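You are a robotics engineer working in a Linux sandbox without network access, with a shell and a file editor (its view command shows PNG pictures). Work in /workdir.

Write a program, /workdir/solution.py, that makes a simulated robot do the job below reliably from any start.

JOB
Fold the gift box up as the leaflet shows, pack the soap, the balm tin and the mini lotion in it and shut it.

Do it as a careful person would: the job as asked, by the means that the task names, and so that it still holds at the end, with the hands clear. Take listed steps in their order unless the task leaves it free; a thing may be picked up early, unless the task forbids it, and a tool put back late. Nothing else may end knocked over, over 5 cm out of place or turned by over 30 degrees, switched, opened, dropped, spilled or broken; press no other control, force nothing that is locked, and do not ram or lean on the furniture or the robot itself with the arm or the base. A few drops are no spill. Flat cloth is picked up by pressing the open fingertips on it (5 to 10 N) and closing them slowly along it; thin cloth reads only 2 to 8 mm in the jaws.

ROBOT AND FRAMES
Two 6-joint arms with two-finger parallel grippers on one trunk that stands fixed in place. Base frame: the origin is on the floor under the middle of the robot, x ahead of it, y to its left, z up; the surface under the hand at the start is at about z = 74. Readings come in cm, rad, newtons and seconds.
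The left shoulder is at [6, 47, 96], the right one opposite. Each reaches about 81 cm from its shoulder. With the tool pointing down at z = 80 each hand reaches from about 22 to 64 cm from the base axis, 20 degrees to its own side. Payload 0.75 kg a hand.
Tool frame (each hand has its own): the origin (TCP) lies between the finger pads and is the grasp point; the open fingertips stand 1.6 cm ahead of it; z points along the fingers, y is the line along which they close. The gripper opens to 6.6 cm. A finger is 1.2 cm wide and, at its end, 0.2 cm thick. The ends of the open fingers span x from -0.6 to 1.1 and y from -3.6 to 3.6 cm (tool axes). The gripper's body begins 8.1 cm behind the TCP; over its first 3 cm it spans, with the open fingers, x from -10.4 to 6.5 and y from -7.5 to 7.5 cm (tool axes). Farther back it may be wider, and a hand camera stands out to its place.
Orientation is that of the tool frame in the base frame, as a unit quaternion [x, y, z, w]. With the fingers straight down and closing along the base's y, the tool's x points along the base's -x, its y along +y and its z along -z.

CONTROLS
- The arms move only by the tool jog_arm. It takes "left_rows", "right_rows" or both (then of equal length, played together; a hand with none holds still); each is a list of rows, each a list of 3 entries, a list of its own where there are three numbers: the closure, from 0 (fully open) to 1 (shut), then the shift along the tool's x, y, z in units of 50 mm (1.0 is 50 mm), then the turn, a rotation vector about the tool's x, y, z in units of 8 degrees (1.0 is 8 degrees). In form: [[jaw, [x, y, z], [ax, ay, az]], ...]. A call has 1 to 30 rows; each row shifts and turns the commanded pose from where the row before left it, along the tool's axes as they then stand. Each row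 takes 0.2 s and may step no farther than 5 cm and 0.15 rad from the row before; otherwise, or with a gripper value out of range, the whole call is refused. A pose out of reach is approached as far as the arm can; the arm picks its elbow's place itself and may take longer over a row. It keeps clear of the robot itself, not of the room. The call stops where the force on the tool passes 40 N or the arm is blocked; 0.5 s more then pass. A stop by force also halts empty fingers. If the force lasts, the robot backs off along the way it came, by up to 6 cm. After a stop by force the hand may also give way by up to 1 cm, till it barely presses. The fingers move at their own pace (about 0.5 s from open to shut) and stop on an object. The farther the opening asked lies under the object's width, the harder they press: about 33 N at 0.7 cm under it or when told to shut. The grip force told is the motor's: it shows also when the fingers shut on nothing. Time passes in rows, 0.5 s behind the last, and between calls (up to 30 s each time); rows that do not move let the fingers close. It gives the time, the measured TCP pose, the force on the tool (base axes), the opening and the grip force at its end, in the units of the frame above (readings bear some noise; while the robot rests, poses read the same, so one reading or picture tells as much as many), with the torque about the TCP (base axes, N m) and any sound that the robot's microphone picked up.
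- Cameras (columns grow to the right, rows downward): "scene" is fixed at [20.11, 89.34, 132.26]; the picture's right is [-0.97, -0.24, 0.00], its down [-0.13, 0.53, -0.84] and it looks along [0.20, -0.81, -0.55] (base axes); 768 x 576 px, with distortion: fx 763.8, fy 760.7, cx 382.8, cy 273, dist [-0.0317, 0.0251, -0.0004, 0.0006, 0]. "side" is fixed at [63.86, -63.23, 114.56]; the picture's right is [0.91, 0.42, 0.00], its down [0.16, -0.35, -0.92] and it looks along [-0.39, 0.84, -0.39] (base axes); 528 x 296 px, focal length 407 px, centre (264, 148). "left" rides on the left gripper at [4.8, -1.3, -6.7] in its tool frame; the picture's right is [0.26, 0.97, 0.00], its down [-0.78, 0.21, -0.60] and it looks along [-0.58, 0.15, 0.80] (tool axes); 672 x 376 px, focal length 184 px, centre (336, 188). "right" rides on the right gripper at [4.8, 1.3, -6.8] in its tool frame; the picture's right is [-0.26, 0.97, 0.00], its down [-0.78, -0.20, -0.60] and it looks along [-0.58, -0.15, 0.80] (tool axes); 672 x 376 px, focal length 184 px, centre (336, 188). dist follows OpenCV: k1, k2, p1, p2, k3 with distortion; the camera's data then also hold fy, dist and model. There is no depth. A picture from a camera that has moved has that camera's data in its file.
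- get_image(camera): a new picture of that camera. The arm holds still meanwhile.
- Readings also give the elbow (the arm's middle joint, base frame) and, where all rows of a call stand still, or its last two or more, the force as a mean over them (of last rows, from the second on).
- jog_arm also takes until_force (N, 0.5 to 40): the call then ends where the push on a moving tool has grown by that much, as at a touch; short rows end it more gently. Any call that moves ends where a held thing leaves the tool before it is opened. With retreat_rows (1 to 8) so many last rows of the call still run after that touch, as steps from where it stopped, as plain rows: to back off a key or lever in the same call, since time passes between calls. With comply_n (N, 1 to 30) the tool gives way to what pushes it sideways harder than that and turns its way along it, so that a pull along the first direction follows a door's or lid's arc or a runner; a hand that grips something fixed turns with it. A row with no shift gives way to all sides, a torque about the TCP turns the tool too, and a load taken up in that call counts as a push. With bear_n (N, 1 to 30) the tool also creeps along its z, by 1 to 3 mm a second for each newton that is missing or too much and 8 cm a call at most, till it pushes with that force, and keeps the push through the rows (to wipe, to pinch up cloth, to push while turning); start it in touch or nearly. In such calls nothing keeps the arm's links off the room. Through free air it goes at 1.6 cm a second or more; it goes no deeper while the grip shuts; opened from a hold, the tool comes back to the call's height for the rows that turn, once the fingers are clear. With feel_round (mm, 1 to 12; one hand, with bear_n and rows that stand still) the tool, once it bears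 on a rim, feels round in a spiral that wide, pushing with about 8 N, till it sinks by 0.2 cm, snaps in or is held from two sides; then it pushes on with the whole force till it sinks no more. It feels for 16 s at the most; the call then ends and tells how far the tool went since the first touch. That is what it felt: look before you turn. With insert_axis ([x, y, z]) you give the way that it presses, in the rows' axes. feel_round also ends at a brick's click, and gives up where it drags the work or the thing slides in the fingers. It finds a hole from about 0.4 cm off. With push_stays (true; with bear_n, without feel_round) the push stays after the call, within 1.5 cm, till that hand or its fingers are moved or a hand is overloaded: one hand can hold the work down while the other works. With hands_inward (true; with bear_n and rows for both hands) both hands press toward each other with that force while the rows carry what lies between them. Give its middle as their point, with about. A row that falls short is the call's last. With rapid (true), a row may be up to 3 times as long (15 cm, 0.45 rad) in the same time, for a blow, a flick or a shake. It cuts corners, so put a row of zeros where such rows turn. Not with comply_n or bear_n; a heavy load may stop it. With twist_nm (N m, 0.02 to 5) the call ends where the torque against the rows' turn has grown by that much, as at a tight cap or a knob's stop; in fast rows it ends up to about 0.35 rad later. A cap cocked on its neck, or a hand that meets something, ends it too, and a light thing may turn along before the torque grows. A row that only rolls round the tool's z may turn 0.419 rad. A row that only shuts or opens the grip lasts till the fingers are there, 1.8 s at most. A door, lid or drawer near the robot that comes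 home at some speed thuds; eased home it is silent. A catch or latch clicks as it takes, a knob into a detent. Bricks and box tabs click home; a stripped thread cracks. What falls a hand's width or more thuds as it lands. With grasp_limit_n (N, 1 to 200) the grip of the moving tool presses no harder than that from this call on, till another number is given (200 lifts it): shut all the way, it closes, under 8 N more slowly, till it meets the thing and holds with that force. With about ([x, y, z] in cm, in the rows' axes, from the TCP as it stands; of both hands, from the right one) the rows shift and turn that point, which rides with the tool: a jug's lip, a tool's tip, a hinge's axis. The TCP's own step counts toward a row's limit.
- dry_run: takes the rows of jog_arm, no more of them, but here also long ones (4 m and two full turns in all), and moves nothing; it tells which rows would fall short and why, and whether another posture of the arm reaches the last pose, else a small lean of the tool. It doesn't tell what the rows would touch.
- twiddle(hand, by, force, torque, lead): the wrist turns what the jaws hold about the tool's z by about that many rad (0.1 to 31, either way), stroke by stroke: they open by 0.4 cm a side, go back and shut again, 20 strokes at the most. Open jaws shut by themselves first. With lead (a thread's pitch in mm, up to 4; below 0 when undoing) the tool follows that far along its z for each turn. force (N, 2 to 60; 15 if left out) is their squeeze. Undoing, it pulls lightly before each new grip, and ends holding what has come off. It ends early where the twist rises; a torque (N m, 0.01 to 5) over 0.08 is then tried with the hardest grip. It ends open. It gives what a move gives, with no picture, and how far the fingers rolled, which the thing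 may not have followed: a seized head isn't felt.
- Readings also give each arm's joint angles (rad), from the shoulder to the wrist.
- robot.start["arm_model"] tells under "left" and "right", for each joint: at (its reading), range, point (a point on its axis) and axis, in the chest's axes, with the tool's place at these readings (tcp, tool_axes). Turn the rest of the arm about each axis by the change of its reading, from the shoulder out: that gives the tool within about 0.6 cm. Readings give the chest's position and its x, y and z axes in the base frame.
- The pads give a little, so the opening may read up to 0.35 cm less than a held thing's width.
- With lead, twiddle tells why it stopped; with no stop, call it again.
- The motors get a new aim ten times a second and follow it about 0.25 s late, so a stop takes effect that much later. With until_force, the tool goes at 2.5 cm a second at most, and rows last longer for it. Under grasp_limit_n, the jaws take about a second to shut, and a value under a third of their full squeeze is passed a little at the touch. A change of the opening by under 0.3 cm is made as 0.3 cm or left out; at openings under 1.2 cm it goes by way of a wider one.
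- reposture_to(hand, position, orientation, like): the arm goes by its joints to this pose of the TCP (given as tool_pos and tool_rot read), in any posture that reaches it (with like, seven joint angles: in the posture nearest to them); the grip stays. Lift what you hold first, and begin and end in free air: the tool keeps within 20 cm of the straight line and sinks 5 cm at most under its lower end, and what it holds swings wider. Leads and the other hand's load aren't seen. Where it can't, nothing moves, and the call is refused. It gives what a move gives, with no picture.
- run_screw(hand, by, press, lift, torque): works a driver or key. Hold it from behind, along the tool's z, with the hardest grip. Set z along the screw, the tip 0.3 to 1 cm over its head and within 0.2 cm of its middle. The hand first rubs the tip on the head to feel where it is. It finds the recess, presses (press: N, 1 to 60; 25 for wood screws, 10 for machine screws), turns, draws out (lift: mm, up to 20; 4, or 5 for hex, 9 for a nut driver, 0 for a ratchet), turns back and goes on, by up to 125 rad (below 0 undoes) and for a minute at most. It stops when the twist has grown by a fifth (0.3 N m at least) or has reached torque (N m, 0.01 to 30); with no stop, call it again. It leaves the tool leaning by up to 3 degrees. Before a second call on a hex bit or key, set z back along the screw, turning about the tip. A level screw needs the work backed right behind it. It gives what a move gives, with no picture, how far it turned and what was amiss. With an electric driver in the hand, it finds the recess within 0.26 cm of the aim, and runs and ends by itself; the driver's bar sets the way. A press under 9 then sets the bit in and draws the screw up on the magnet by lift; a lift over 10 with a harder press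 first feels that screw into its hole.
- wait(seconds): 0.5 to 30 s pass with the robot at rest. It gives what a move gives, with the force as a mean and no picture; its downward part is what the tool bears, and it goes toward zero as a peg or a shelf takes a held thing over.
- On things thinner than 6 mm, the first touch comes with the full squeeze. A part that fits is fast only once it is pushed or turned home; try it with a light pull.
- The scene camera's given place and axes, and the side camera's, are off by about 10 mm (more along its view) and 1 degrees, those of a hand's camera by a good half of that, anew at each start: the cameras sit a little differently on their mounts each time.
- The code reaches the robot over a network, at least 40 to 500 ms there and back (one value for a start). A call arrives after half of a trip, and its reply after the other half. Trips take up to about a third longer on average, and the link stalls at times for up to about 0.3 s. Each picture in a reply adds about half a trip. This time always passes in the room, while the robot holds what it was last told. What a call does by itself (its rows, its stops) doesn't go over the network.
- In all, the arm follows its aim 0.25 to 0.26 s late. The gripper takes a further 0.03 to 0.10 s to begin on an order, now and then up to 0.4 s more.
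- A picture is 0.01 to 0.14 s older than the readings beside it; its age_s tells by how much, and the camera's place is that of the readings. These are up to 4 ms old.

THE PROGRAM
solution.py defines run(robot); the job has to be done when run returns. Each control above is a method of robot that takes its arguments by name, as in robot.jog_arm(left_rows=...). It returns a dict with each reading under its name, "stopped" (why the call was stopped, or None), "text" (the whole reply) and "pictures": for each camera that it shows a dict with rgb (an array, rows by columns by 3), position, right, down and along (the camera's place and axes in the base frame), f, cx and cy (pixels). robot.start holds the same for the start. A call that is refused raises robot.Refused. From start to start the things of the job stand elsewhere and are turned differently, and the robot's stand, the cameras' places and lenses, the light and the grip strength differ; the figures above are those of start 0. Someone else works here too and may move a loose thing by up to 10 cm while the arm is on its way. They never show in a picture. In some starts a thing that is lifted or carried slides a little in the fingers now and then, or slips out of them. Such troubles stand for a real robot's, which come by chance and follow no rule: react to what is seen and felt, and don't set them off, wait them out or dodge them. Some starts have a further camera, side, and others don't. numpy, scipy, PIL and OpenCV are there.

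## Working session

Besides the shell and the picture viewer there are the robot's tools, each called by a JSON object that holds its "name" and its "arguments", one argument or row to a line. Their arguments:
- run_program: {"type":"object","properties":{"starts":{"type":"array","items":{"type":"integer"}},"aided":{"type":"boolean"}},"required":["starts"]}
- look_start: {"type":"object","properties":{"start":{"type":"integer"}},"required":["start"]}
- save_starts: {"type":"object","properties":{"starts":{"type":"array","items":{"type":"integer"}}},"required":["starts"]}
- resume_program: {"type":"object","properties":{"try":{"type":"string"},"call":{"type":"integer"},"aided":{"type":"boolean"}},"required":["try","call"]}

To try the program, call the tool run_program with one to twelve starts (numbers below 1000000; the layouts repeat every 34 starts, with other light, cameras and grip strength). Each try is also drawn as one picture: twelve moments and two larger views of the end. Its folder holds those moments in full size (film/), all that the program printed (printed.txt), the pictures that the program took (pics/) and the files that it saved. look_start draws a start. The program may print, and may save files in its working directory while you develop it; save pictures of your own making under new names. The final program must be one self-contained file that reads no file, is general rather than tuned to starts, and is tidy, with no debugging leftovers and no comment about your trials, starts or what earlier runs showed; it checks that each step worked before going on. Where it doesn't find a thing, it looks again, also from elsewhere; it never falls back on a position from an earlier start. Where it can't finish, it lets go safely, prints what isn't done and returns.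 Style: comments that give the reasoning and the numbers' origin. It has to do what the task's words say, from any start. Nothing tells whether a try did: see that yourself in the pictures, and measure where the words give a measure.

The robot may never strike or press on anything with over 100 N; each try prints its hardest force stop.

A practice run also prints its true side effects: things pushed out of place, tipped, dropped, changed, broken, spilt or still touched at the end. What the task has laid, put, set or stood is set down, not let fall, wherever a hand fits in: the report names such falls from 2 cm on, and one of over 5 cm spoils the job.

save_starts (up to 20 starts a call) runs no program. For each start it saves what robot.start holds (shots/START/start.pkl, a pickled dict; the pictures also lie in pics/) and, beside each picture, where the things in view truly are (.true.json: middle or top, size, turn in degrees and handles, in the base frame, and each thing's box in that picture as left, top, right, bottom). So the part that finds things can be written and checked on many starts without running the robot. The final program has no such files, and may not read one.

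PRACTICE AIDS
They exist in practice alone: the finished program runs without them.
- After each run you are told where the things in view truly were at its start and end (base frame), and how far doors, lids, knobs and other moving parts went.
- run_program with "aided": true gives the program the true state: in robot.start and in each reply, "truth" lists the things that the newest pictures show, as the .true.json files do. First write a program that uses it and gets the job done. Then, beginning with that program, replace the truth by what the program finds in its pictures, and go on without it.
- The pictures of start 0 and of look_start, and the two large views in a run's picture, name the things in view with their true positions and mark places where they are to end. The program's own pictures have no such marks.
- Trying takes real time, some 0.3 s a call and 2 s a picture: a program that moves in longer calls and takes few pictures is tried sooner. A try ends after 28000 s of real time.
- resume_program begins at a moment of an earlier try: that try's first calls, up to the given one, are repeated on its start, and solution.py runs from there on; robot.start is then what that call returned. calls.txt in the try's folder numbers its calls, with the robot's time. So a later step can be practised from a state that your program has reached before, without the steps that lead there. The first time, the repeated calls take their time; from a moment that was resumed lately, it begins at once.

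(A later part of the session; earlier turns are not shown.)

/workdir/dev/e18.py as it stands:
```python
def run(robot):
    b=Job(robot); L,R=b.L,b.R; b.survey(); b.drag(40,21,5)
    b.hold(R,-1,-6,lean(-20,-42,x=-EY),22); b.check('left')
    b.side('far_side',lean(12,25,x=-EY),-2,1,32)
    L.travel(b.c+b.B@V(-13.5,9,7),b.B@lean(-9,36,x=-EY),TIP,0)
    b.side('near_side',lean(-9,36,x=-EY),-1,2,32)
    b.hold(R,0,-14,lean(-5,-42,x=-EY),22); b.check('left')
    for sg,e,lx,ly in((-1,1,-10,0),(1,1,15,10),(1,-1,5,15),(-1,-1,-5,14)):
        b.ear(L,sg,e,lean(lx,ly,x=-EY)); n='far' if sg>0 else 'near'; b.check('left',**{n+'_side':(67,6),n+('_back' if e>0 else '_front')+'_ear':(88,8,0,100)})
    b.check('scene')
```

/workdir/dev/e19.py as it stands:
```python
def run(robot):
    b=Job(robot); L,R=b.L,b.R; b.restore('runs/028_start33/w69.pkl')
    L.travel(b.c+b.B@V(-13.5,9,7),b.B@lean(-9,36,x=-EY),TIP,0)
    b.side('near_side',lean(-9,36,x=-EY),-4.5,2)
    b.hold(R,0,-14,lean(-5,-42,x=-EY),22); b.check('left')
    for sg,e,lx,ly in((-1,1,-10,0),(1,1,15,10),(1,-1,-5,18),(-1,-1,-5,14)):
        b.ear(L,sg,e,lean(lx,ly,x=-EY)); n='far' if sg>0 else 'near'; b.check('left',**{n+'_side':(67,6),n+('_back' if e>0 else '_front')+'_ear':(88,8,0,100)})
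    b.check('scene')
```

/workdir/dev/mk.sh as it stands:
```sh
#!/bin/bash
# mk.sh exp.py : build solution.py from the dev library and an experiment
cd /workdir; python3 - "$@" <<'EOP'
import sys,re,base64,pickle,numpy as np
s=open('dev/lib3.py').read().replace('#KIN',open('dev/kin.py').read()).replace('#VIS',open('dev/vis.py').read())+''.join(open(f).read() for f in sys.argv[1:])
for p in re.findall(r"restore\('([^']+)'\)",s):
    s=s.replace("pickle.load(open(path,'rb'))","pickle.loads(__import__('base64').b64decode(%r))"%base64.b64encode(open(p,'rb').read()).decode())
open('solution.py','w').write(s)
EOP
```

```bash
cd /workdir; cat dev/sim.py; echo -----; cat dev/mock.py; echo ----; sed -n 40,87p dev/p2.py
```

```text
"""My own stand-in for the robot and the card, built from measured numbers. usage: Sim(start).  """
import sys,os,math,pickle,numpy as np,mujoco,cv2
from scipy.spatial.transform import Rotation as Rot
V=lambda *a:np.array(a,float)
exec(open('/workdir/dev/kin.py').read())
HALF=V(.0028,.013,.007,.0045,.003,.0055); STIFF=V(88,250,220,50,80,15)
def sag(q): return V(0,-.023-.028*(math.sin(q[1]+A1)-.6),-.0065,0,-.003,0)
T=.135
def mir(p): return p+[(-x,y) for x,y in p[::-1]]
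PAN={'base':(None,None,None,0,mir([(8.65,-6.9),(8.65,6.9)]))}
for n,g in(('right',1),('left',-1)):
    m=lambda p:[(g*x,y) for x,y in p]
    PAN[n+' side']=('base',(g*8.65,0),(0,-g),13.1,m([(8.65,-6.57),(13.41,-6.57),(13.41,6.57),(8.65,6.57)]))
    PAN[n+' front ear']=(n+' side',(g*11,-6.57),(-1,0),4.4,m([(8.9,-6.57),(13.25,-6.57),(13.2,-10.7),(12.3,-12.4),(8.9,-12.4)]))
    PAN[n+' back ear']=(n+' side',(g*11,6.57),(1,0),4.4,m([(8.9,6.57),(13.25,6.57),(13.1,10),(12,11.95),(8.9,11.95)]))
PAN['front wall']=('base',(0,-6.9),(-1,0),17,mir([(8.6,-6.9),(8.6,-11.72)]))
PAN['wall top']=('front wall',(0,-11.72),(-1,0),17,mir([(8.4,-11.72),(8.4,-12.4)]))
PAN['inner wall']=('wall top',(0,-12.4),(-1,0),16.6,mir([(8.3,-12.4),(8.0,-16.9)]))
PAN['back wall']=('base',(0,6.9),(1,0),17,mir([(8.5,6.9),(8.5,11.71)]))
PAN['lid']=('back wall',(0,11.71),(1,0),16.3,mir([(8.17,11.71),(8.17,24.5)]))
for n,g in(('right',1),('left',-1)):
    PAN[n+' lid wing']=('lid',(g*8.17,18),(0,-g),11.7,[(g*x,y) for x,y in[(8.17,12.36),(9.3,12.7),(10.2,13.55),(11.17,14.88),(12.1,16.7),(12.1,22.27),(8.17,23.65)]])
PAN['lid flap']=('lid',(0,24.5),(1,0),14.8,mir([(7.66,24.5),(6.46,28.34)]))
S=lambda v:' '.join(f'{x:.6f}' for x in np.ravel(v))
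ITEMS={'soap':(7.5,4.8,2.2),'balm tin':(4.9,4.9,2.0),'mini lotion':(3.8,10.1,2.2)}
def xml(mu=(1.0,.45)):
    meshes=[]
    def mesh(n,P): meshes.append(f'<mesh name="{n}" vertex="{S(np.array(P)/100)}"/>')
    def body(n):
        par,o,ax,ln,poly=PAN[n]; mesh(n,[(x,y,z) for x,y in poly for z in(-T,T)])
        j='<freejoint name="base"/>' if par is None else f'<joint name="{n}" pos="{S(V(*o,0)/100)}" axis="{ax[0]} {ax[1]} 0" stiffness="{.0155*ln}" damping="{.0155*ln*.02}" frictionloss="{.0155*ln*.07}" armature="2e-5" solreffriction=".004 1" solimpfriction=".99 .999 .001"/>'
        return f'<body name="{n}">{j}<geom name="{n}" type="mesh" mesh="{n}" density="200" friction="{mu[1]}"/>'+''.join(body(k) for k in PAN if PAN[k][0]==n)+'</body>'
    for g in(-1,1): mesh(f'f{g}',[(.25+sx*(.6+.315*h),g*y,1.6-h) for h in(0,7.3) for sx in(-1,1) for y in(.105*h,.2+.424*h)])
    def arm(h):
        J=lambda i,ax:f'<joint name="{h}{i}" axis="{ax}" frictionloss="{HALF[i]*STIFF[i]}" damping="{STIFF[i]*.08}" armature="{STIFF[i]*.001}" solreffriction=".004 1" solimpfriction=".99 .999 .001"/><inertial pos="0 0 0" mass=".2" diaginertia=".001 .001 .001"/>'
        bx=lambda n,x0,x1,y,h0,h1:f'<geom name="{h} {n}" type="box" pos="{(x0+x1)/200} 0 {(1.6-(h0+h1)/2)/100}" size="{(x1-x0)/200} {y/100} {(h1-h0)/200}" mass=".01"/>'
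        fing=''.join(f'<body gravcomp="1"><joint name="{h}f{g}" type="slide" axis="0 {g} 0" damping="150" armature="1" range="0 .033"/><geom name="{h} finger{g}" type="mesh" mesh="f{g}" mass=".02" friction="{mu[0]}"/></body>' for g in(-1,1))
        q=Rot.from_matrix(R0).as_quat()
        return (f'<body gravcomp="1" pos="{S(SH[h]/100)}">{J(0,"0 0 1")}<body gravcomp="1">{J(1,"0 1 0")}<body gravcomp="1" pos=".06 0 .3" euler="0 -90 0">{J(2,"0 1 0")}<body gravcomp="1" pos=".3 0 0">{J(3,"1 0 0")}<body gravcomp="1">{J(4,"0 1 0")}<body gravcomp="1">{J(5,"1 0 0")}'
          f'<body gravcomp="1" name="{h} tool" pos="{L3/100} 0 0" quat="{q[3]} {S(q[:3])}">{bx("rail",-3,3.5,7.6,9.7,13)}{bx("cam",4.8,6.5,2.2,8.2,10.5)}{bx("block",-11,-6,2.2,11.2,16)}{fing}'+'</body>'*7)
    items=''.join(f'<body name="{n}"><freejoint name="{n}"/><geom name="{n}" mass=".06" friction=".5" '+(f'type="cylinder" size="{d[0]/200} {d[2]/200}"' if 'tin' in n else f'type="box" size="{S(V(*d)/200)}"')+'/></body>' for n,d in ITEMS.items())
    w=body('base')+arm('left')+arm('right')+items
    act=''.join(f'<position name="{h}{i}" joint="{h}{i}" kp="{STIFF[i]}"/>' for h in('left','right') for i in range(6))+''.join(f'<position joint="{h}f{g}" kp="9400" forcerange="-33 33"/>' for h in('left','right') for g in(-1,1))
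    eq=''.join(f'<joint joint1="{h}f1" joint2="{h}f-1" solref=".004 1"/>' for h in('left','right'))
    return f'<mujoco><option timestep=".002" integrator="implicitfast" cone="elliptic" impratio="10"><flag multiccd="enable"/></option><default><geom solref=".004 1" solimp=".99 .999 .001"/></default><asset>{"".join(meshes)}</asset><worldbody><geom name="table" type="plane" pos="0 0 .74" size="2 2 1" friction="{mu[1]}"/>{w}</worldbody><actuator>{act}</actuator><equality>{eq}</equality></mujoco>'
class Sim:
    def __init__(s,pose=(40,21,-5),folds={},err=0,seed=0,mu=(1.0,.45),items=None):
        s.m=m=mujoco.MjModel.from_xml_string(xml(mu)); s.d=d=mujoco.MjData(m); rng=np.random.default_rng(seed)
        d.qpos[:7]=[pose[0]/100,pose[1]/100,.74+T/100,math.cos(math.radians(pose[2]/2)),0,0,math.sin(math.radians(pose[2]/2))]
        s.H=[n for n in PAN if n!='base']; s.hi=np.array([m.joint(n).qposadr[0] for n in s.H])
        for n,v in folds.items():
            now,mx=v if isinstance(v,tuple) else (.55*v-5.5,v); i=m.joint(n).qposadr[0]; d.qpos[i]=math.radians(now); m.qpos_spring[i]=math.radians(max(0,.55*mx-10))
        for k,n in enumerate(ITEMS):
            x,y,a=items[n] if items else (41+9*k,-20,100 if k<2 else 10); i=m.joint(n).qposadr[0]; d.qpos[i:i+7]=[x/100,y/100,.7428+ITEMS[n][2]/200,math.cos(math.radians(a/2)),0,0,math.sin(math.radians(a/2))]
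        s.A={}
        for k,h in enumerate(('left','right')):
            q=ik(h,V(35,25 if k==0 else -15,99),np.diag([-1.,1,-1])); i=m.joint(h+'0').qposadr[0]; d.qpos[i:i+6]=q; d.qpos[i+6:i+8]=.033
            s.A[h]=dict(i=i,k=k,qc=q+sag(q),aim=q+sag(q),jaw=0.,off=rng.normal(0,err,3))
            m.body_pos[m.joint(h+'0').bodyid[0]]+=s.A[h]['off']/100
        s.latched=False; s.film=[]; s.hits={}; s.run(.4); s.start=s.reply(); s.rec=False
    def run(s,t,goal=None):
        m,d=s.m,s.d; n=int(round(t/.02)); a0={h:A['qc'].copy() for h,A in s.A.items()}
        for i in range(1,n+1):
            for h,A in s.A.items():
                if goal and h in goal: A['qc']=a0[h]+(goal[h]-a0[h])*i/n
                A['aim']+=(A['qc']-A['aim'])*.15; d.ctrl[6*A['k']:6*A['k']+6]=A['aim']-sag(d.qpos[A['i']:A['i']+6]); d.ctrl[12+2*A['k']:14+2*A['k']]=.033*(1-A['jaw'])-(.004 if A['jaw']>=1 else 0)
            mujoco.mj_step(m,d,10); m.qpos_spring[s.hi]=np.maximum(m.qpos_spring[s.hi],.55*d.qpos[s.hi]-math.radians(10))
            if not s.latched and d.qpos[m.joint('front wall').qposadr[0]]>1.3:
                b=d.body('inner wall'); p=(b.xpos+b.xmat.reshape(3,3)@V(0,-.169,0)-d.body('base').xpos)@d.body('base').xmat.reshape(3,3)*100
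                if p[1]<-6.0 and p[2]<.6: s.latch()
    def latch(s):
        s.latched=True
        for n in('front wall','wall top','inner wall'):
            j=s.m.joint(n); j.stiffness[:]=6; j.damping[:]=.05; s.m.qpos_spring[j.qposadr[0]]=math.pi/2
    def reply(s,text=''):
        d=s.d; r={'t':round(d.time,1),'stopped':None,'text':text+('click' if s.latched and not getattr(s,'told',0) else '')}; s.told=s.latched
        for h,A in s.A.items():
            q=d.qpos[A['i']:A['i']+6].copy(); p,R,J=fk(h,q,True); u=q*SG[h]; J[:3]/=100
            r.update({h+'_joint angles':[u[0],u[1],0,*u[2:]],h+'_tool_pos':p,h+'_tool_rot':Rot.from_matrix(R).as_quat(),h+'_gripper_width':100*d.qpos[A['i']+6:A['i']+8].sum(),h+'_contact_force':-np.linalg.solve(J.T,d.actuator_force[6*A['k']:6*A['k']+6])[:3]})
        def pose(n,name):
            b=d.body(n); R=b.xmat.reshape(3,3); return dict(name=name,centre=list(b.xpos*100),yaw=round(math.degrees(math.atan2(R[1,0],R[0,0])),1),tilt=round(math.degrees(math.acos(min(1,R[2,2])))))
        r['truth']=[pose('base','gift box')]+[pose(n,n) for n in ITEMS]+[dict(name='gift box '+n,now=math.degrees(d.qpos[i])) for n,i in zip(s.H,s.hi)]
        return r
    def contacts(s):
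        out={}; f=np.zeros(6)
        for i,c in enumerate(s.d.contact):
            a,b=s.m.geom(c.geom1).name,s.m.geom(c.geom2).name; mujoco.mj_contactForce(s.m,s.d,i,f); out[a+'/'+b]=out.get(a+'/'+b,0)+f[0]
        return ' '.join(f'{k}:{v:.0f}' for k,v in out.items() if v>.9 and k.count('finger')<2 and not(k.startswith('table/') and k[6:] in PAN))
    def jog_arm(s,left_rows=None,right_rows=None,**kw):
        rows={h:r for h,r in(('left',left_rows),('right',right_rows)) if r}
        for i in range(len(next(iter(rows.values())))):
            goal={}
            for h,r in rows.items():
                A=s.A[h]; p,R=fk(h,A['qc']); A['jaw']=r[i][0]; q=ik(h,p+R@V(*r[i][1])*5,R@Rot.from_rotvec(V(*r[i][2])*math.radians(8)).as_matrix(),A['qc'])
                if q is None: return s.reply(h+' hand out of reach')
                goal[h]=q
            s.run(.2,goal)
        s.run(.7); return s.reply()
    def wait(s,seconds): s.run(seconds); return s.reply()
    def get_image(s,camera): return dict(pictures={camera:None},truth=s.reply()['truth'])
    def draw(s,az,el,label='',size=(400,330),scale=13,at=(0,0,5)):
        m,d=s.m,s.d; b=d.body('base'); B=b.xmat.reshape(3,3); yaw=math.atan2(B[1,0],B[0,0]); B=Rz(yaw); a,e=math.radians(az),math.radians(el)
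        fw=-V(math.cos(e)*math.cos(a),math.cos(e)*math.sin(a),math.sin(e)); rt=V(-math.sin(a),math.cos(a),0); M=np.column_stack([rt,np.cross(fw,rt),fw]); im=np.full((size[1],size[0],3),255,np.uint8); L=[]
        px=lambda P:(((P-V(b.xpos[0],b.xpos[1],.74))*100@B-at)@M)
        for g in range(1,m.ngeom):
            if m.geom_type[g]==7: k=m.geom_dataid[g]; P=m.mesh_vert[m.mesh_vertadr[k]:m.mesh_vertadr[k]+m.mesh_vertnum[k]]
            else: z=m.geom_size[g] if m.geom_type[g]==6 else m.geom_size[g][[0,0,1]]; P=np.array([[x,y,w] for x in(-1,1) for y in(-1,1) for w in(-1,1)])*z
            Q=px(d.geom_xpos[g]+P@d.geom_xmat[g].reshape(3,3).T); n=m.geom(g).name
            L.append((Q[:,2].mean(),Q,((60,60,220) if 'ear' not in n and 'wing' not in n else (0,150,255)) if n in PAN else (0,160,0) if n in ITEMS else (200,120,40) if n.startswith('left') else (110,110,110)))
        for _,Q,c in sorted(L,key=lambda t:-t[0]):
            h=cv2.convexHull(((Q[:,:2]*scale+V(*size)/2)*8).astype(np.int32)); o=im.copy(); cv2.fillConvexPoly(o,h,c,cv2.LINE_AA,3); im=cv2.addWeighted(im,.65,o,.35,0); cv2.polylines(im,[h],True,c,1,cv2.LINE_AA,3)
        cv2.putText(im,label,(3,14),0,.5,(0,0,0),1); return im
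def folds(**k):
    names={''.join(w[0] for w in n.replace('left','near').replace('right','far').replace('lid wing','wing').replace('lid flap','flap').split()):n for n in PAN if n!='base'}; names['fw']='front wall'; names['gw']='right lid wing'
    return {names[a]:v for a,v in k.items()}
def play(sim,src=None,shots=(),view=((0,0),),cols=4,quiet=False,**dk):
    M={}; exec((src or open('/workdir/solution.py').read()).replace("open('log.txt','w')","open('/tmp/simlog.txt','w')"),M); ims=[]; old=M['Bot'].show
    def show(b,arms,tag):
        old(b,arms,tag); c=sim.contacts()
        if c: M['log']('      ',c.replace('left f','Lf').replace('right f','Rf').replace('Lfront','near front').replace('Rfront','far front').replace('finger','F').replace('Lfinger','L').replace('left side','ns').replace('right side','fs'))
        if shots=='all' or tag in shots: ims.extend(sim.draw(*v,f'#{b.calls} {tag}',**dk) for v in view)
    def see(b,name=None,*a):
        b.upd(sim.reply()); t=b.T['gift box']; W=b.W; W.x[36:38]=t['centre'][:2]; W.x[41]=math.radians(t['yaw']); W.share=1; W.seen=np.full(15,20); W.tuning=False
        for k,n in enumerate(M['HINGES']): W.x[42+k]=b.T[n]['now']
        b.adopt(); return 200
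    M['Bot'].show=show; M['Bot'].see=M['Bot'].survey=M['Bot'].restore=see
    try: res=M['run'](sim)
    except Exception as e:
        import traceback; res=None; M['log']('EXC',e,[f.name+':'+str(f.lineno) for f in traceback.extract_tb(e.__traceback__)][1:4])
    if not quiet: print(open('/tmp/simlog.txt').read(),end='')
    if ims:
        ims+=[ims[0]*0+255]*(-len(ims)%cols); cv2.imwrite('/workdir/pics/s.png',np.vstack([np.hstack(ims[i:i+cols]) for i in range(0,len(ims),cols)]))
    return res
-----
"""offline kinematic check: python3 dev/mock.py start [start..]; prints margins that are small"""
import sys,os,pickle,math,numpy as np; sys.path.insert(0,'/workdir/dev')
os.chdir('/workdir')
from geom import truth
from scipy.spatial import cKDTree
from scipy.spatial.transform import Rotation as Rot
def boxpts(x0,x1,y0,y1,h0,h1,d=1.2):
    g=[np.linspace(a,b,max(2,int(abs(b-a)/d)+2)) for a,b in((x0,x1),(y0,y1),(h0,h1))]
    P=np.stack(np.meshgrid(*g),-1).reshape(-1,3); m=np.zeros(len(P),bool)
    for i in range(3): m|=(P[:,i]==g[i][0])|(P[:,i]==g[i][-1])
    P=P[m]; P[:,2]=1.6-P[:,2]; return P
BODY=np.vstack([boxpts(-3,3.5,-7.6,7.6,9.7,13),boxpts(4.8,6.5,-2.2,2.2,8.2,10.5),boxpts(-11,-6,-2.2,2.2,11.2,16),boxpts(-3.5,3.5,-3.5,3.5,13,24)])
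def cloud(w):
    F=[(.25+sx*(.6+.315*min(h,7.3)),sy*(w/2+(.105*h if k==0 else .2+.424*h)),1.6-h) for h in np.arange(0,9.7,.8) for sx in(-1,0,1) for sy in(-1,1) for k in(0,1)]
    return np.vstack([BODY,np.clip(F,[-9,-7.6,-20],[9,7.6,9])])
src=open('solution.py').read().replace("open('log.txt','w')","open('/tmp/mocklog.txt','w')")
verbose='-v' in sys.argv
for st in [a for a in sys.argv[1:] if a[0]!='-']:
    M={}; exec(src,M); T=truth(int(st)); start=pickle.load(open(f'shots/{st}/start.pkl','rb')); start['truth']=list(T.values()); bots=[]; trace={'left':[],'right':[]}
    oi=M['Bot'].__init__; oa=M['Arm'].aim; og=M['Bot'].go
    def init(s,r): bots.append(s); oi(s,r)
    def aim(s,q):
        n=len(s.rows); oa(s,q); trace[s.h]+=[(q,s.jaw)]*(len(s.rows)-n); top[s.h]=max(top.get(s.h,0),s.qc[1])
    top={}
    def go(s,tag=None,*a,**k):
        n=max(map(len,trace.values())); m={}
        def mn(k,v): m[k]=min(m.get(k,99),v)
        for i in range(n):
            C={}
            for A in(s.L,s.R):
                t=trace[A.h]; q,j=t[min(i,len(t)-1)] if t else (A.qd,A.jaw); p,R=A.pose(q); c=C[A.h]=p+cloud(6.6*(1-j))@R.T; h=A.h[0]
                if not t: continue
                mn(h+'ext',60.6-np.linalg.norm(p-19.98*R[:,2]-M['SH'][A.h])); mn(h+'q4',math.degrees(min(q[4],2.2-q[4]))/10); mn(h+'q35',(175-math.degrees(np.abs(q[[3,5]]).max()))/5)
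                mn(h+'plat',np.maximum(c[:,0]-17,c[:,2]-83.3).min()); mn(h+'tab',c[:len(BODY),2].min()-74)
                l=c[c[:,1]>-5]; 
                if len(l): mn(h+'leaf',((max(58,s.c[0]+18)+(l[:,2]-74)*.7-l[:,0])*.82).min())
            dd=cKDTree(C['left']).query(C['right'])[0]
            if dd.min()<m.get('gg',99): where=(f'{i}/{n}',((C['right'][dd.argmin()]-s.c)@s.B).round())
            mn('gg',dd.min())
        for t in trace.values(): t.clear()
        for h in top: m[h[0]+'q1']=70-math.degrees(top[h])
        top.clear()
        bad={k:round(float(v),1) for k,v in m.items() if v<(2 if not verbose else 4)}
        if bad: print(st,s.calls,tag,bad,*(where if 'gg' in bad else ()))
        og(s,tag,*a,**k)
    def see(s,name,*a):
        s.W.share=1; s.adopt(); return 200
    def find(w,cam):
        b=T['gift box']; w.moved(1,1,b['centre'],b['yaw']); return True
    M['Bot'].see=see; M['World'].find_blank=find; M['World'].fit=lambda *a:200; M['Bot'].__init__=init; M['Arm'].aim=aim; M['Bot'].go=go
    class Robot:
        def jog_arm(r,**k):
            b=bots[0]; d=dict(start); d['stopped']=None; d['text']=''; d['t']=0
            for A in(b.L,b.R):
                p,R=M['fk'](A.h,A.qd); q=A.qd*M['SG'][A.h]
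                d[A.h+'_joint angles']=[q[0],q[1],0,*q[2:]]; d[A.h+'_tool_pos']=p; d[A.h+'_tool_rot']=Rot.from_matrix(R).as_quat(); d[A.h+'_gripper_width']=6.6*(1-A.jaw)
            if hasattr(b,'c'): T['gift box']['centre']=list(b.c); T['gift box']['yaw']=math.degrees(math.atan2(b.B[1,0],b.B[0,0]))
            return d
        def get_image(r,camera): return {'pictures':start['pictures']}
        def wait(r,**k): return r.jog_arm()
    r=Robot(); r.start=start
    try: M['run'](r)
    except Exception as e:
        import traceback; print(st,'EXC',e,[f.name+':'+str(f.lineno) for f in traceback.extract_tb(e.__traceback__)][1:4])
----
        L=4.8; need=lambda a:.355*(.45*a+14); A=s.L; u=EX*sg; o=V(sg*8.65,y2,0)
        s.lift(A,R,V(sg*8.65,y1,0),u,L,need)
        def arc(a,r,fr,fn,dz=0,**k): s.to(A,o+u*r*cosd(a)+EZ*(r*sind(a)+.14*(1-cosd(a))+dz),F=u*(-fr*cosd(a)-fn*sind(a))+EZ*(-fr*sind(a)+fn*cosd(a)),**k)
        s.to(A,o+u*(L+.9)+EZ*.1); s.go()
        arc(1,L-.5,2,0)
        for a,r in((10,4.3),(20,4.1),(30,3.9),(40,3.7),(55,3.6),(68,3.6)): arc(a,r,3*(a<35),need(a)/4.5)
        s.go('scoop')
        arc(80,3.6,0,need(80)/4,jaw=.55,P=corner(R,u,3),n=3)
        for a in range(92,141,12): arc(a,3.7,0,need(a)/3.9)
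        s.go('over')
        for a in range(125,60,-15): arc(a,4,0,max(0,(a-70)/10))
        arc(62,6.4,0,0); s.go('rest')
    def ear(s,A,sg,e,R,gap=1.2):
        r=3.8; z=3.4; hx,hy=9.6,6.57; P=V(.25,0,.3)
        s.over(A,(sg*13.5,e*(hy+r),z),R,P,1)
        for a in range(0,121,15): s.to(A,(sg*(hx-r*sind(a)),e*(hy+r*cosd(a)),z))
        s.go('ear120')
        s.to(A,(sg*(hx-2.8),e*(hy-3),z)); s.to(A,(sg*(hx-gap),e*(hy-3.6),z),step=1); s.go('press')
        s.to(A,(sg*(hx-3.6),e*(hy-2.8),z)); s.to(A,(sg*(hx-4.4),e*(hy-.5),z+.5)); s.to(A,(sg*(hx-4.4),e*(hy+1.5),z+2)); s.to(A,(sg*(hx-4.4),e*(hy+1.5),9)); s.go('rest')
    def front_up(s):
        A=s.R; L=10; u=-EY; o=V(0,-6.9,0); R=lean(0,-35,x=-EX)
        for i in range(5):
            h,arc=s.butt(A,R,o,u,L,F=6)
            for a in (5,10,15): arc(a,L-.05,5,1,n=1)
            s.go('lift'); held=np.linalg.norm(s.now(A)-h)>L-.4
            arc(12,L,2,0); arc(9,L+1.2,0,0); s.go('free'); s.box()
            if held: break
        need=lambda a:.46*(.45*a+14)
        def arc(a,r,fr,fn,**k): s.to(A,o+u*r*cosd(a)+EZ*(r*sind(a)+.14*(1-cosd(a))),F=u*(-fr*cosd(a)-fn*sind(a))+EZ*(-fr*sind(a)+fn*cosd(a)),**k)
        s.to(A,o+u*(L+.8)+EZ*.05,F=-EZ); s.go()
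        for a,r in((1,9.3),(6,8),(15,6.5),(30,5),(50,4.2),(70,3.8),(85,3.8),(98,3.8)): arc(a,r,0,need(a)/r*(a>20))
        s.go('up')
        arc(70,3.8,0,3); arc(40,4.5,0,0); arc(22,11.5,0,0); arc(40,13,0,0); s.go('rest')
    def shift(s,A,x,y):
        q=s.at(A); c0=s.c.copy(); c1=V(x,y,74); n=int(np.linalg.norm(c1-c0)/1.5)+1
        s.to(A,q,F=-EZ*7)
        for i in range(1,n+1): s.c=c0+(c1-c0)*i/n; s.to(A,q,F=-EZ*7+unit(c1-c0)@s.B*3,n=1)
        s.to(A,q,F=-EZ*7); s.to(A,q,F=-EZ*20); s.go('shift'); s.box()
    def roll(s,X=0):
        A=s.R
        def key(Y,z,lam,w,gam,fy=0,fz=0,**k):
            y=V(0,cosd(lam),sind(lam)); R=framey(-(cosd(gam)*V(0,-sind(lam),cosd(lam))-sind(gam)*EX),y)
            return dict(q=(X,Y,z),R=R,P=corner(R,EY,max(w,.9)),F=(0,fy,fz),jaw=1-w/6.6,**k)
        k=key(-15.5,5,45,0,0); s.over(A,k['q'],k['R'],k['P'],1,z=11)
        for k in((-12.3,6.1,45,0,0),(-9.8,7.6,45,4,0,2,1),(-6.8,8.3,48,6,0,3,0)): s.to(A,**key(*k))
        s.go('K2')
        for i,k in enumerate(((-4.4,7.6,48,5.6,0,3,-3),(-3.3,5.7,40,5,5,1,-6),(-3.9,3.4,22,3.4,18,1,-6),(-5.2,2.3,8,1.9,28,0,-3),(-6.1,2,0,0,30,0,0))):
            s.to(A,**key(*k,n=4)); s.go(f'K{i+3}')
```

View /workdir/pics/leaf.png

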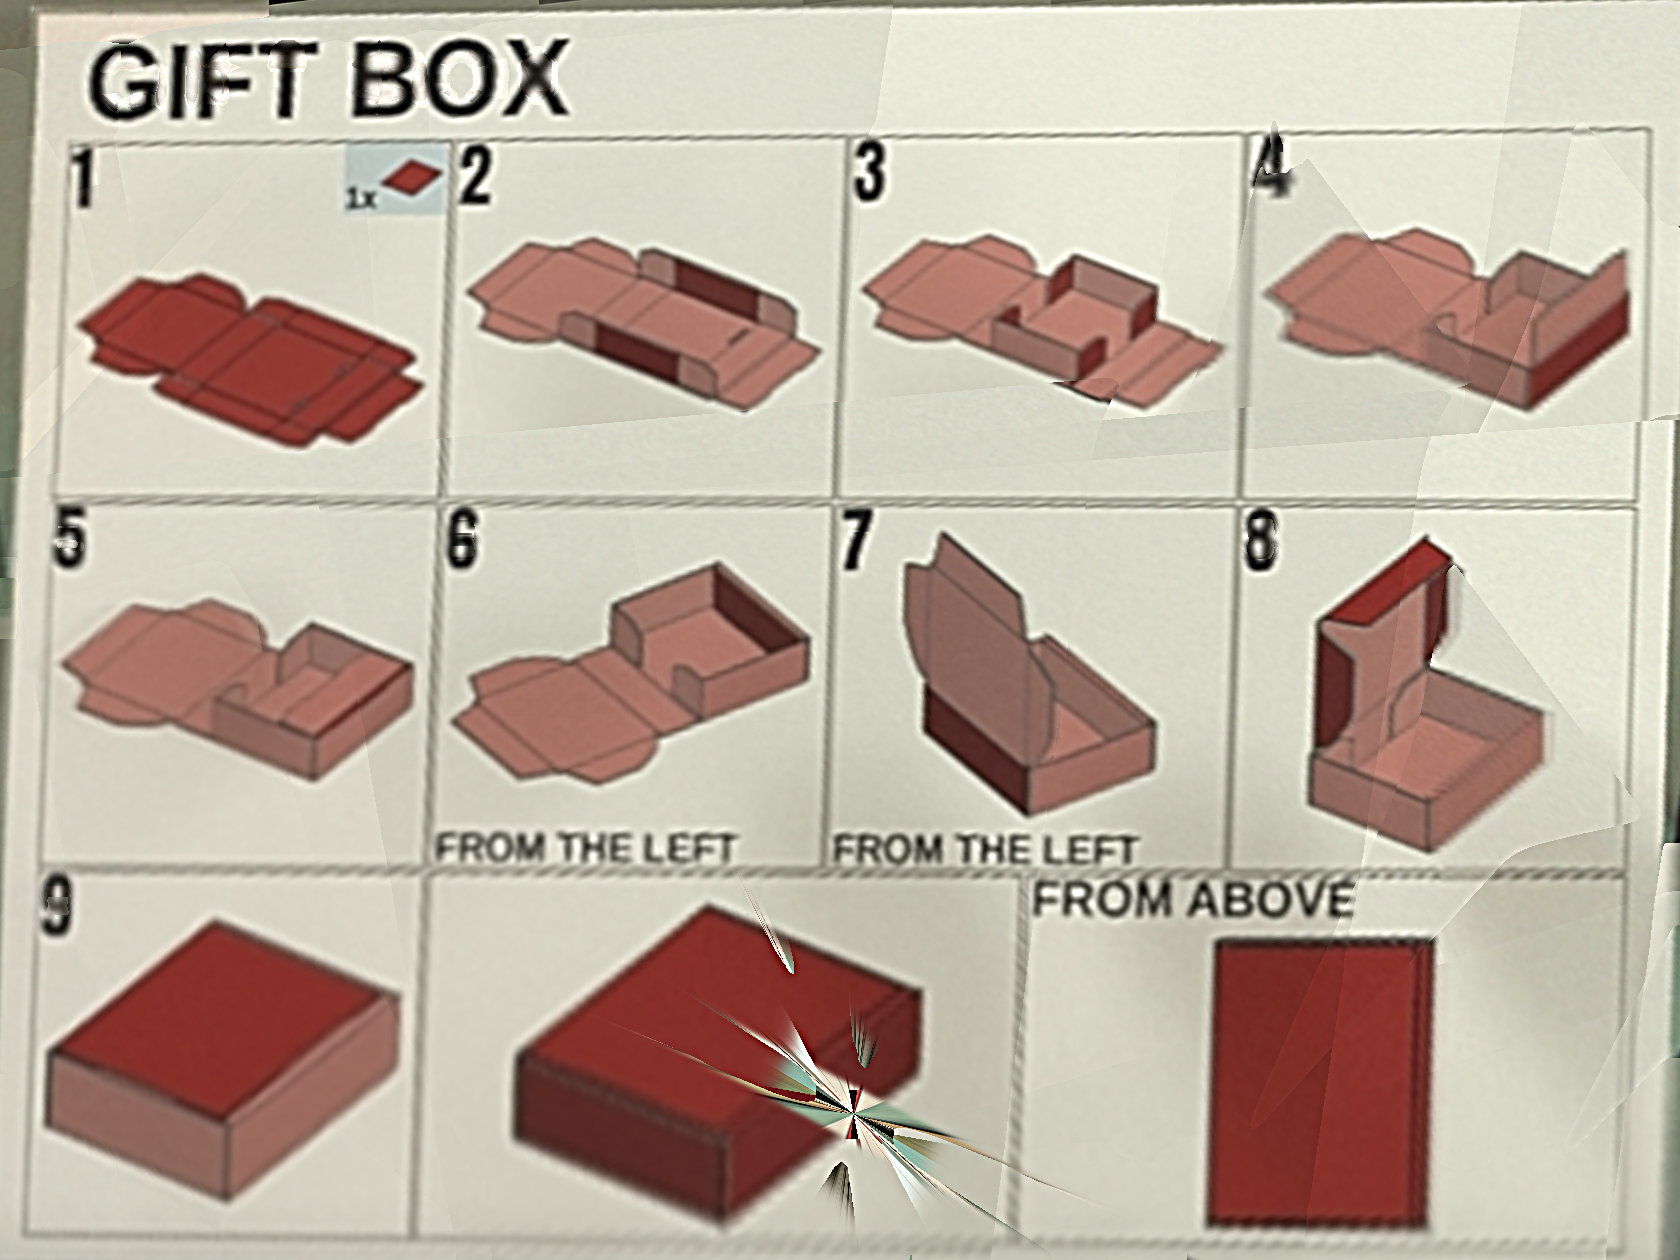

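```bash
cd /workdir; sed -i 's/,-4.5,2)/,-3,2)/' dev/e19.py; sed -i 's/,32)/)/' dev/e18.py; dev/mk.sh dev/p5.py dev/e19.py; python3 dev/mock.py 33; rm -f w*.pkl
```

```text
33 69 None {'gg': 1.7} 15/19 [-7. -4. 15.]
33 73 lift {'rq4': 1.9, 'rtab': 2.0, 'gg': 1.9} 8/9 [-8. -4. 15.]
33 74 free {'rq4': 1.9, 'rtab': 2.0}
33 79 None {'rq4': 1.9, 'rtab': 2.0}
33 83 None {'lplat': 1.7}
33 89 None {'lleaf': 1.9}
33 102 ear80 {'gg': 1.7} 1/16 [ -4. -13.  16.]
```

{"name": "resume_program", "arguments": {
  "try": "028_start33",
  "call": 69,
  "aided": true
}}

```text
start 33: the program ran to its end; ended at 209 s after 57 calls; force stops 0; side effects: gift inner is still touched; picture: runs/031_start33/film.png
truly, at the start (base frame, cm): gift box middle [36.6, 10.9, 74.1], turned -13.0 degrees; soap middle [41.5, -20.7, 75.9], turned 107.0 degrees; gift box inside top [36.7, 11.1, 74.3], turned -13.0 degrees; balm tin middle [50.0, -18.1, 75.8], turned 91.0 degrees; mini lotion middle [58.8, -17.5, 75.9], turned -174.0 degrees; gift box front wall middle [34.5, 1.8, 74.1], turned to -0.0 degrees (shut 90.0, open 0.0); gift box left side middle [25.9, 13.5, 74.1], turned to 0.0 degrees (shut 90.0, open 0.0); gift box wall top middle [33.8, -0.8, 74.1], turned to -0.0 degrees (shut 90.0, open 0.0); gift box back wall middle [38.8, 20.0, 74.1], turned to -0.0 degrees (shut 90.0, open 0.0); gift box left front ear middle [23.7, 4.2, 74.1], turned to -0.0 degrees (shut 90.0, open 0.0); gift box inner wall middle [33.2, -3.5, 74.1], turned to 0.0 degrees (shut 90.0, open 0.0); gift box left back ear middle [28.0, 22.5, 74.1], turned to 0.0 degrees (shut 90.0, open 0.0); gift box right side middle [47.4, 8.4, 74.1], turned to 0.0 degrees (shut 90.0, open 0.0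); gift box right front ear middle [45.2, -0.9, 74.1], turned to -0.0 degrees (shut 90.0, open 0.0); gift box right back ear middle [49.5, 17.4, 74.1], turned to 0.0 degrees (shut 90.0, open 0.0); gift box lid middle [40.8, 28.5, 74.1], turned to -0.0 degrees (shut 90.0, open 0.0)
truly, at the end (base frame, cm): gift box middle [40.8, 20.8, 74.2], turned 1.0 degrees; soap middle [41.5, -20.7, 75.9], turned 107.0 degrees; balm tin middle [50.0, -18.1, 75.8], turned 91.0 degrees; mini lotion middle [58.8, -17.5, 75.9], turned -174.0 degrees; gift box inner wall middle [41.1, 6.1, 74.1], turned to 0.6 degrees (shut 90.0, open 0.0); gift box wall top middle [41.1, 8.7, 74.1], turned to -0.5 degrees (shut 90.0, open 0.0); gift box front wall middle [41.0, 11.5, 74.1], turned to -0.0 degrees (shut 90.0, open 0.0); gift box left front ear middle [33.8, 14.0, 77.6], turned to 88.8 degrees (shut 90.0, open 0.0); gift box left side middle [31.0, 20.6, 76.3], turned to 62.4 degrees (shut 90.0, open 0.0); gift box right front ear middle [48.5, 14.5, 77.8], turned to 91.8 degrees (shut 90.0, open 0.0); gift box left back ear middle [33.3, 27.3, 77.5], turned to 88.9 degrees (shut 90.0, open 0.0); gift box right side middle [50.8, 21.0, 76.2], turned to 56.7 degrees (shut 90.0, open 0.0); gift box back wall middle [40.6, 30.1, 74.1], turned to 0.0 degrees (shut 90.0, open 0.0); gift box right back ear middle [48.4, 27.5, 77.6], turned to 90.7 degrees (shut 90.0, open 0.0); parts board middle [50.2, -19.1, 74.4], turned 101.0 degrees; gift box left lid wing middle [30.4, 39.0, 74.2], turned to 0.1 degrees (shut 90.0, open 0.0)
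truly, parts that move: gift box front wall turns from 90 (shut) to 0 (open) degrees: -0 at the start, -0.1 to 0.4 on the way, -0 at the end; gift box left side turns from 90 (shut) to 0 (open) degrees: 0 at the start, 0 to 136 on the way, 62.4 at the end; gift box wall top turns from 90 (shut) to 0 (open) degrees: -0 at the start, -0.6 to 0.1 on the way, -0.5 at the end; gift box back wall turns from 90 (shut) to 0 (open) degrees: -0 at the start, -1.4 to -0 on the way, 0 at the end; gift box left front ear turns from 90 (shut) to 0 (open) degrees: -0 at the start, -2 to 168.1 on the way, 88.8 at the end; gift box inner wall turns from 90 (shut) to 0 (open) degrees: 0 at the start, 0 to 0.9 on the way, 0.6 at the end; gift box left back ear turns from 90 (shut) to 0 (open) degrees: 0 at the start, -1.9 to 167.2 on the way, 88.9 at the end; gift box right side turns from 90 (shut) to 0 (open) degrees: 0 at the start, 0 to 92 on the way, 56.7 at the end
```

```bash
cd /workdir; cat $(dev/L)/log.txt
```

```text
#73 butt l -13.4,-3.1,-0.1 e -0.5,-0.1,-0.1 F -13,5,11 w4.8 | -0.0,-0.1,-0.2 fs=70 
#74 butt l -13.2,-3.1,-0.1 e -0.5,-0.1,-0.2 F -12,4,9 w4.1 | 0.2,-0.1,-0.2 fs=70 
#75 lift l -12.8,-3.1,1.9 e -0.0,0.0,0.1 F -11,-0,-3 w4.1 r -0.9,-6.5,0.2 e 0.1,0.1,-0.1 F 5,2,23 | 0.3,-0.2,-0.2 fs=70 ns=24 
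#76 free l -13.5,-3.0,1.1 e 0.5,0.1,0.3 F 0,1,-2 r -0.8,-6.5,0.2 e 0.1,0.1,-0.1 F 2,2,24 | 0.4,-0.2,-1.2 fs=70 ns=8 
#77 see left n51 0.96 fs=75 ns=4 | 0.2,0.3,-0.4 fs=70 ns=8
#79 scoop l -9.1,2.3,4.1 e 0.9,0.3,0.6 F -1,-0,-3 | 0.6,0.1,-1.4 fs=70 ns=12 
#80 see left n90 0.96 fs=75 ns=10 | 0.1,-0.0,0.2 fs=70 ns=12
#84 butt l -12.9,-3.1,-0.0 e -0.1,-0.1,-0.1 F -7,1,2 w4.5 | 0.2,-0.0,0.2 fs=70 ns=12 
#85 lift l -11.8,-3.1,2.2 e 0.7,0.0,0.3 F -7,-3,-2 w4.5 r -0.9,-6.4,0.2 e 0.5,-0.2,-0.1 F 6,-0,22 | 0.2,-0.0,0.2 fs=70 ns=42 
#86 free l -13.7,-3.1,1.1 e 0.1,0.1,0.2 F -0,1,-2 r -0.9,-6.4,0.2 e 0.4,-0.1,-0.1 F -2,-2,23 | 0.2,-0.0,0.2 fs=70 ns=18 
#87 see left n50 0.91 fs=75 ns=5 | 0.1,0.7,0.3 fs=70 ns=18
#89 scoop l -10.0,2.1,3.6 e -0.0,0.1,0.1 F -3,1,-4 | 0.1,0.7,0.3 fs=70 ns=71 
#90 see left n66 0.99 fs=75 ns=74 | 0.1,0.1,0.3 fs=70 ns=71
#91 over l -5.8,2.1,2.7 e 0.0,0.1,0.0 F -6,0,8 w3.0 | 0.1,0.1,0.3 fs=70 ns=136 
#92 rest l -10.3,1.4,9.0 e -0.0,-0.1,0.0 F 1,0,-2 w3.0 | 0.1,0.1,0.3 fs=70 ns=68 
#93 see left n117 0.98 fs=75 ns=71 | 0.1,0.1,0.3 fs=70 ns=68
#96 hold r 0.0,-14.2,0.2 e 0.0,-0.2,-0.1 F -4,-8,32 | 0.1,0.2,0.3 fs=70 ns=68 
#97 see left n122 0.94 fs=75 ns=71 | 0.1,0.0,0.4 fs=70 ns=68
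#100 ear80 l -5.3,8.1,3.0 e 0.4,-0.1,0.6 F 4,-0,0 w6.1 | 0.2,0.0,0.4 fs=70 nbe=84 ns=77 
#101 ear120 l -5.9,3.5,2.4 e -0.0,0.1,-0.0 F -1,2,1 w6.0 | 0.2,0.0,0.4 fs=70 nbe=141 ns=70 
#102 pinch l -8.8,3.1,2.6 e 0.2,-0.1,0.2 F 0,-0,-2 w1.3 | 0.2,0.0,0.4 fs=70 nbe=167 ns=73 
#103 rest l -8.7,9.1,8.5 e -0.1,0.1,-0.0 F 0,-0,-2 | 0.2,0.0,0.4 fs=70 nbe=89 ns=65 
#104 see left n114 0.97 fs=74 ns=68 nbe=98 | 0.2,-0.0,0.5 fs=70 nbe=89 ns=65
#107 ear80 l 5.5,7.4,2.5 e -0.2,-0.8,0.1 F -5,2,1 w6.0 | 0.2,-0.0,0.5 fbe=92 fs=70 nbe=89 ns=65 
#108 ear120 l 5.7,2.5,2.6 e -0.2,-0.9,0.2 F -5,3,1 w6.0 | 0.2,-0.0,0.5 fbe=135 fs=68 nbe=89 ns=65 
#109 pinch l 8.6,2.3,2.4 e -0.4,-0.9,-0.0 F 2,-1,0 w1.5 | 0.0,0.1,0.5 T1 fbe=167 fs=77 nbe=89 ns=65 
#110 rest l 8.6,8.4,8.5 e -0.0,-0.6,0.0 F 0,-0,-2 | 0.0,0.1,0.5 fbe=91 fs=67 nbe=89 ns=65 
#111 see left n151 0.92 fs=70 fbe=89 ns=68 nbe=99 | 0.0,-0.3,0.3 fbe=91 fs=67 nbe=89 ns=65
#114 ear80 l 6.3,-8.5,3.1 e 0.6,-0.3,0.7 F -5,1,7 w6.0 | -1.0,0.0,3.3 fbe=91 ffe=83 fs=92 nbe=89 ns=65 
#115 ear120 l 6.9,-3.1,2.6 e 1.0,0.3,0.2 F 4,-3,-2 w6.0 | -1.0,0.0,3.3 fbe=91 ffe=153 fs=68 nbe=89 ns=65 
#116 pinch l 9.9,-3.1,3.0 e 0.9,0.1,0.6 F -3,3,9 w1.7 | -1.0,0.0,3.3 fbe=91 ffe=172 fs=57 nbe=89 ns=65 
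#117 rest l 9.4,-8.6,8.6 e 0.8,0.4,0.1 F -0,-0,-2 | -1.0,0.0,3.3 fbe=91 ffe=92 fs=57 nbe=89 ns=65 
#118 see left n146 0.88 fs=60 ffe=89 fbe=93 ns=68 nbe=98 | -0.1,-0.0,-0.2 fbe=91 ffe=92 fs=57 nbe=89 ns=65
#121 ear80 l -5.0,-7.9,3.0 e 0.7,0.3,0.6 F 3,-3,1 w6.0 | 0.2,-0.0,-1.2 fbe=91 ffe=92 fs=57 nbe=89 nfe=97 ns=90 
#122 ear120 l -5.9,-3.4,2.5 e 0.0,0.0,0.1 F 1,-3,-1 w6.0 | 0.2,-0.0,-1.2 fbe=91 ffe=92 fs=57 nbe=89 nfe=142 ns=69 
#123 pinch l -9.0,-3.2,2.6 e 0.0,0.0,0.2 F 1,-3,0 w1.5 | 0.2,-0.0,-1.2 fbe=91 ffe=92 fs=57 nbe=89 nfe=168 ns=73 
#124 rest l -8.5,-8.7,8.5 e 0.1,0.3,0.0 F 1,0,-2 | 0.2,-0.0,-1.2 fbe=91 ffe=92 fs=57 nbe=89 nfe=89 ns=62 
#125 see left n166 0.87 fs=60 ffe=91 fbe=93 ns=65 nfe=89 nbe=98 | 0.1,0.0,-0.2 fbe=91 ffe=92 fs=57 nbe=89 nfe=89 ns=62
#126 see scene n161 0.89 fs=59 ffe=90 fbe=92 ns=65 nfe=88 nbe=98 | 0.1,0.2,-0.2 fbe=91 ffe=92 fs=57 nbe=89 nfe=89 ns=62
```

```bash
cd /workdir; ls runs/031_start33 runs/031_start33/film runs/031_start33/pics | head -70; tail -5 runs/031_start33/calls.txt
```

```text
runs/031_start33:
calls.txt
film
film.png
log.txt
pics
printed.txt
solution.py
w104.pkl
w111.pkl
w118.pkl
w125.pkl
w126.pkl
w77.pkl
w80.pkl
w87.pkl
w90.pkl
w93.pkl
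w97.pkl

runs/031_start33/film:
00_107s.png
01_114s.png
02_121s.png
03_135s.png
04_143s.png
05_154s.png
06_162s.png
07_173s.png
08_182s.png
09_204s.png
10_209s.png
11_209s.png

runs/031_start33/pics:
088_left.json
088_left.png
098_left.json
098_left.png
101_left.json
101_left.png
110_left.json
110_left.png
113_left.json
113_left.png
117_left.json
117_left.png
121_left.json
121_left.png
130_left.json
130_left.png
138_left.json
138_left.png
147_left.json
147_left.png
155_left.json
155_left.png
156_scene.json
156_scene.png
122 203.6 s jog_arm
123 206.1 s jog_arm
124 208.7 s jog_arm
125 208.8 s get_image
126 208.9 s get_image
```

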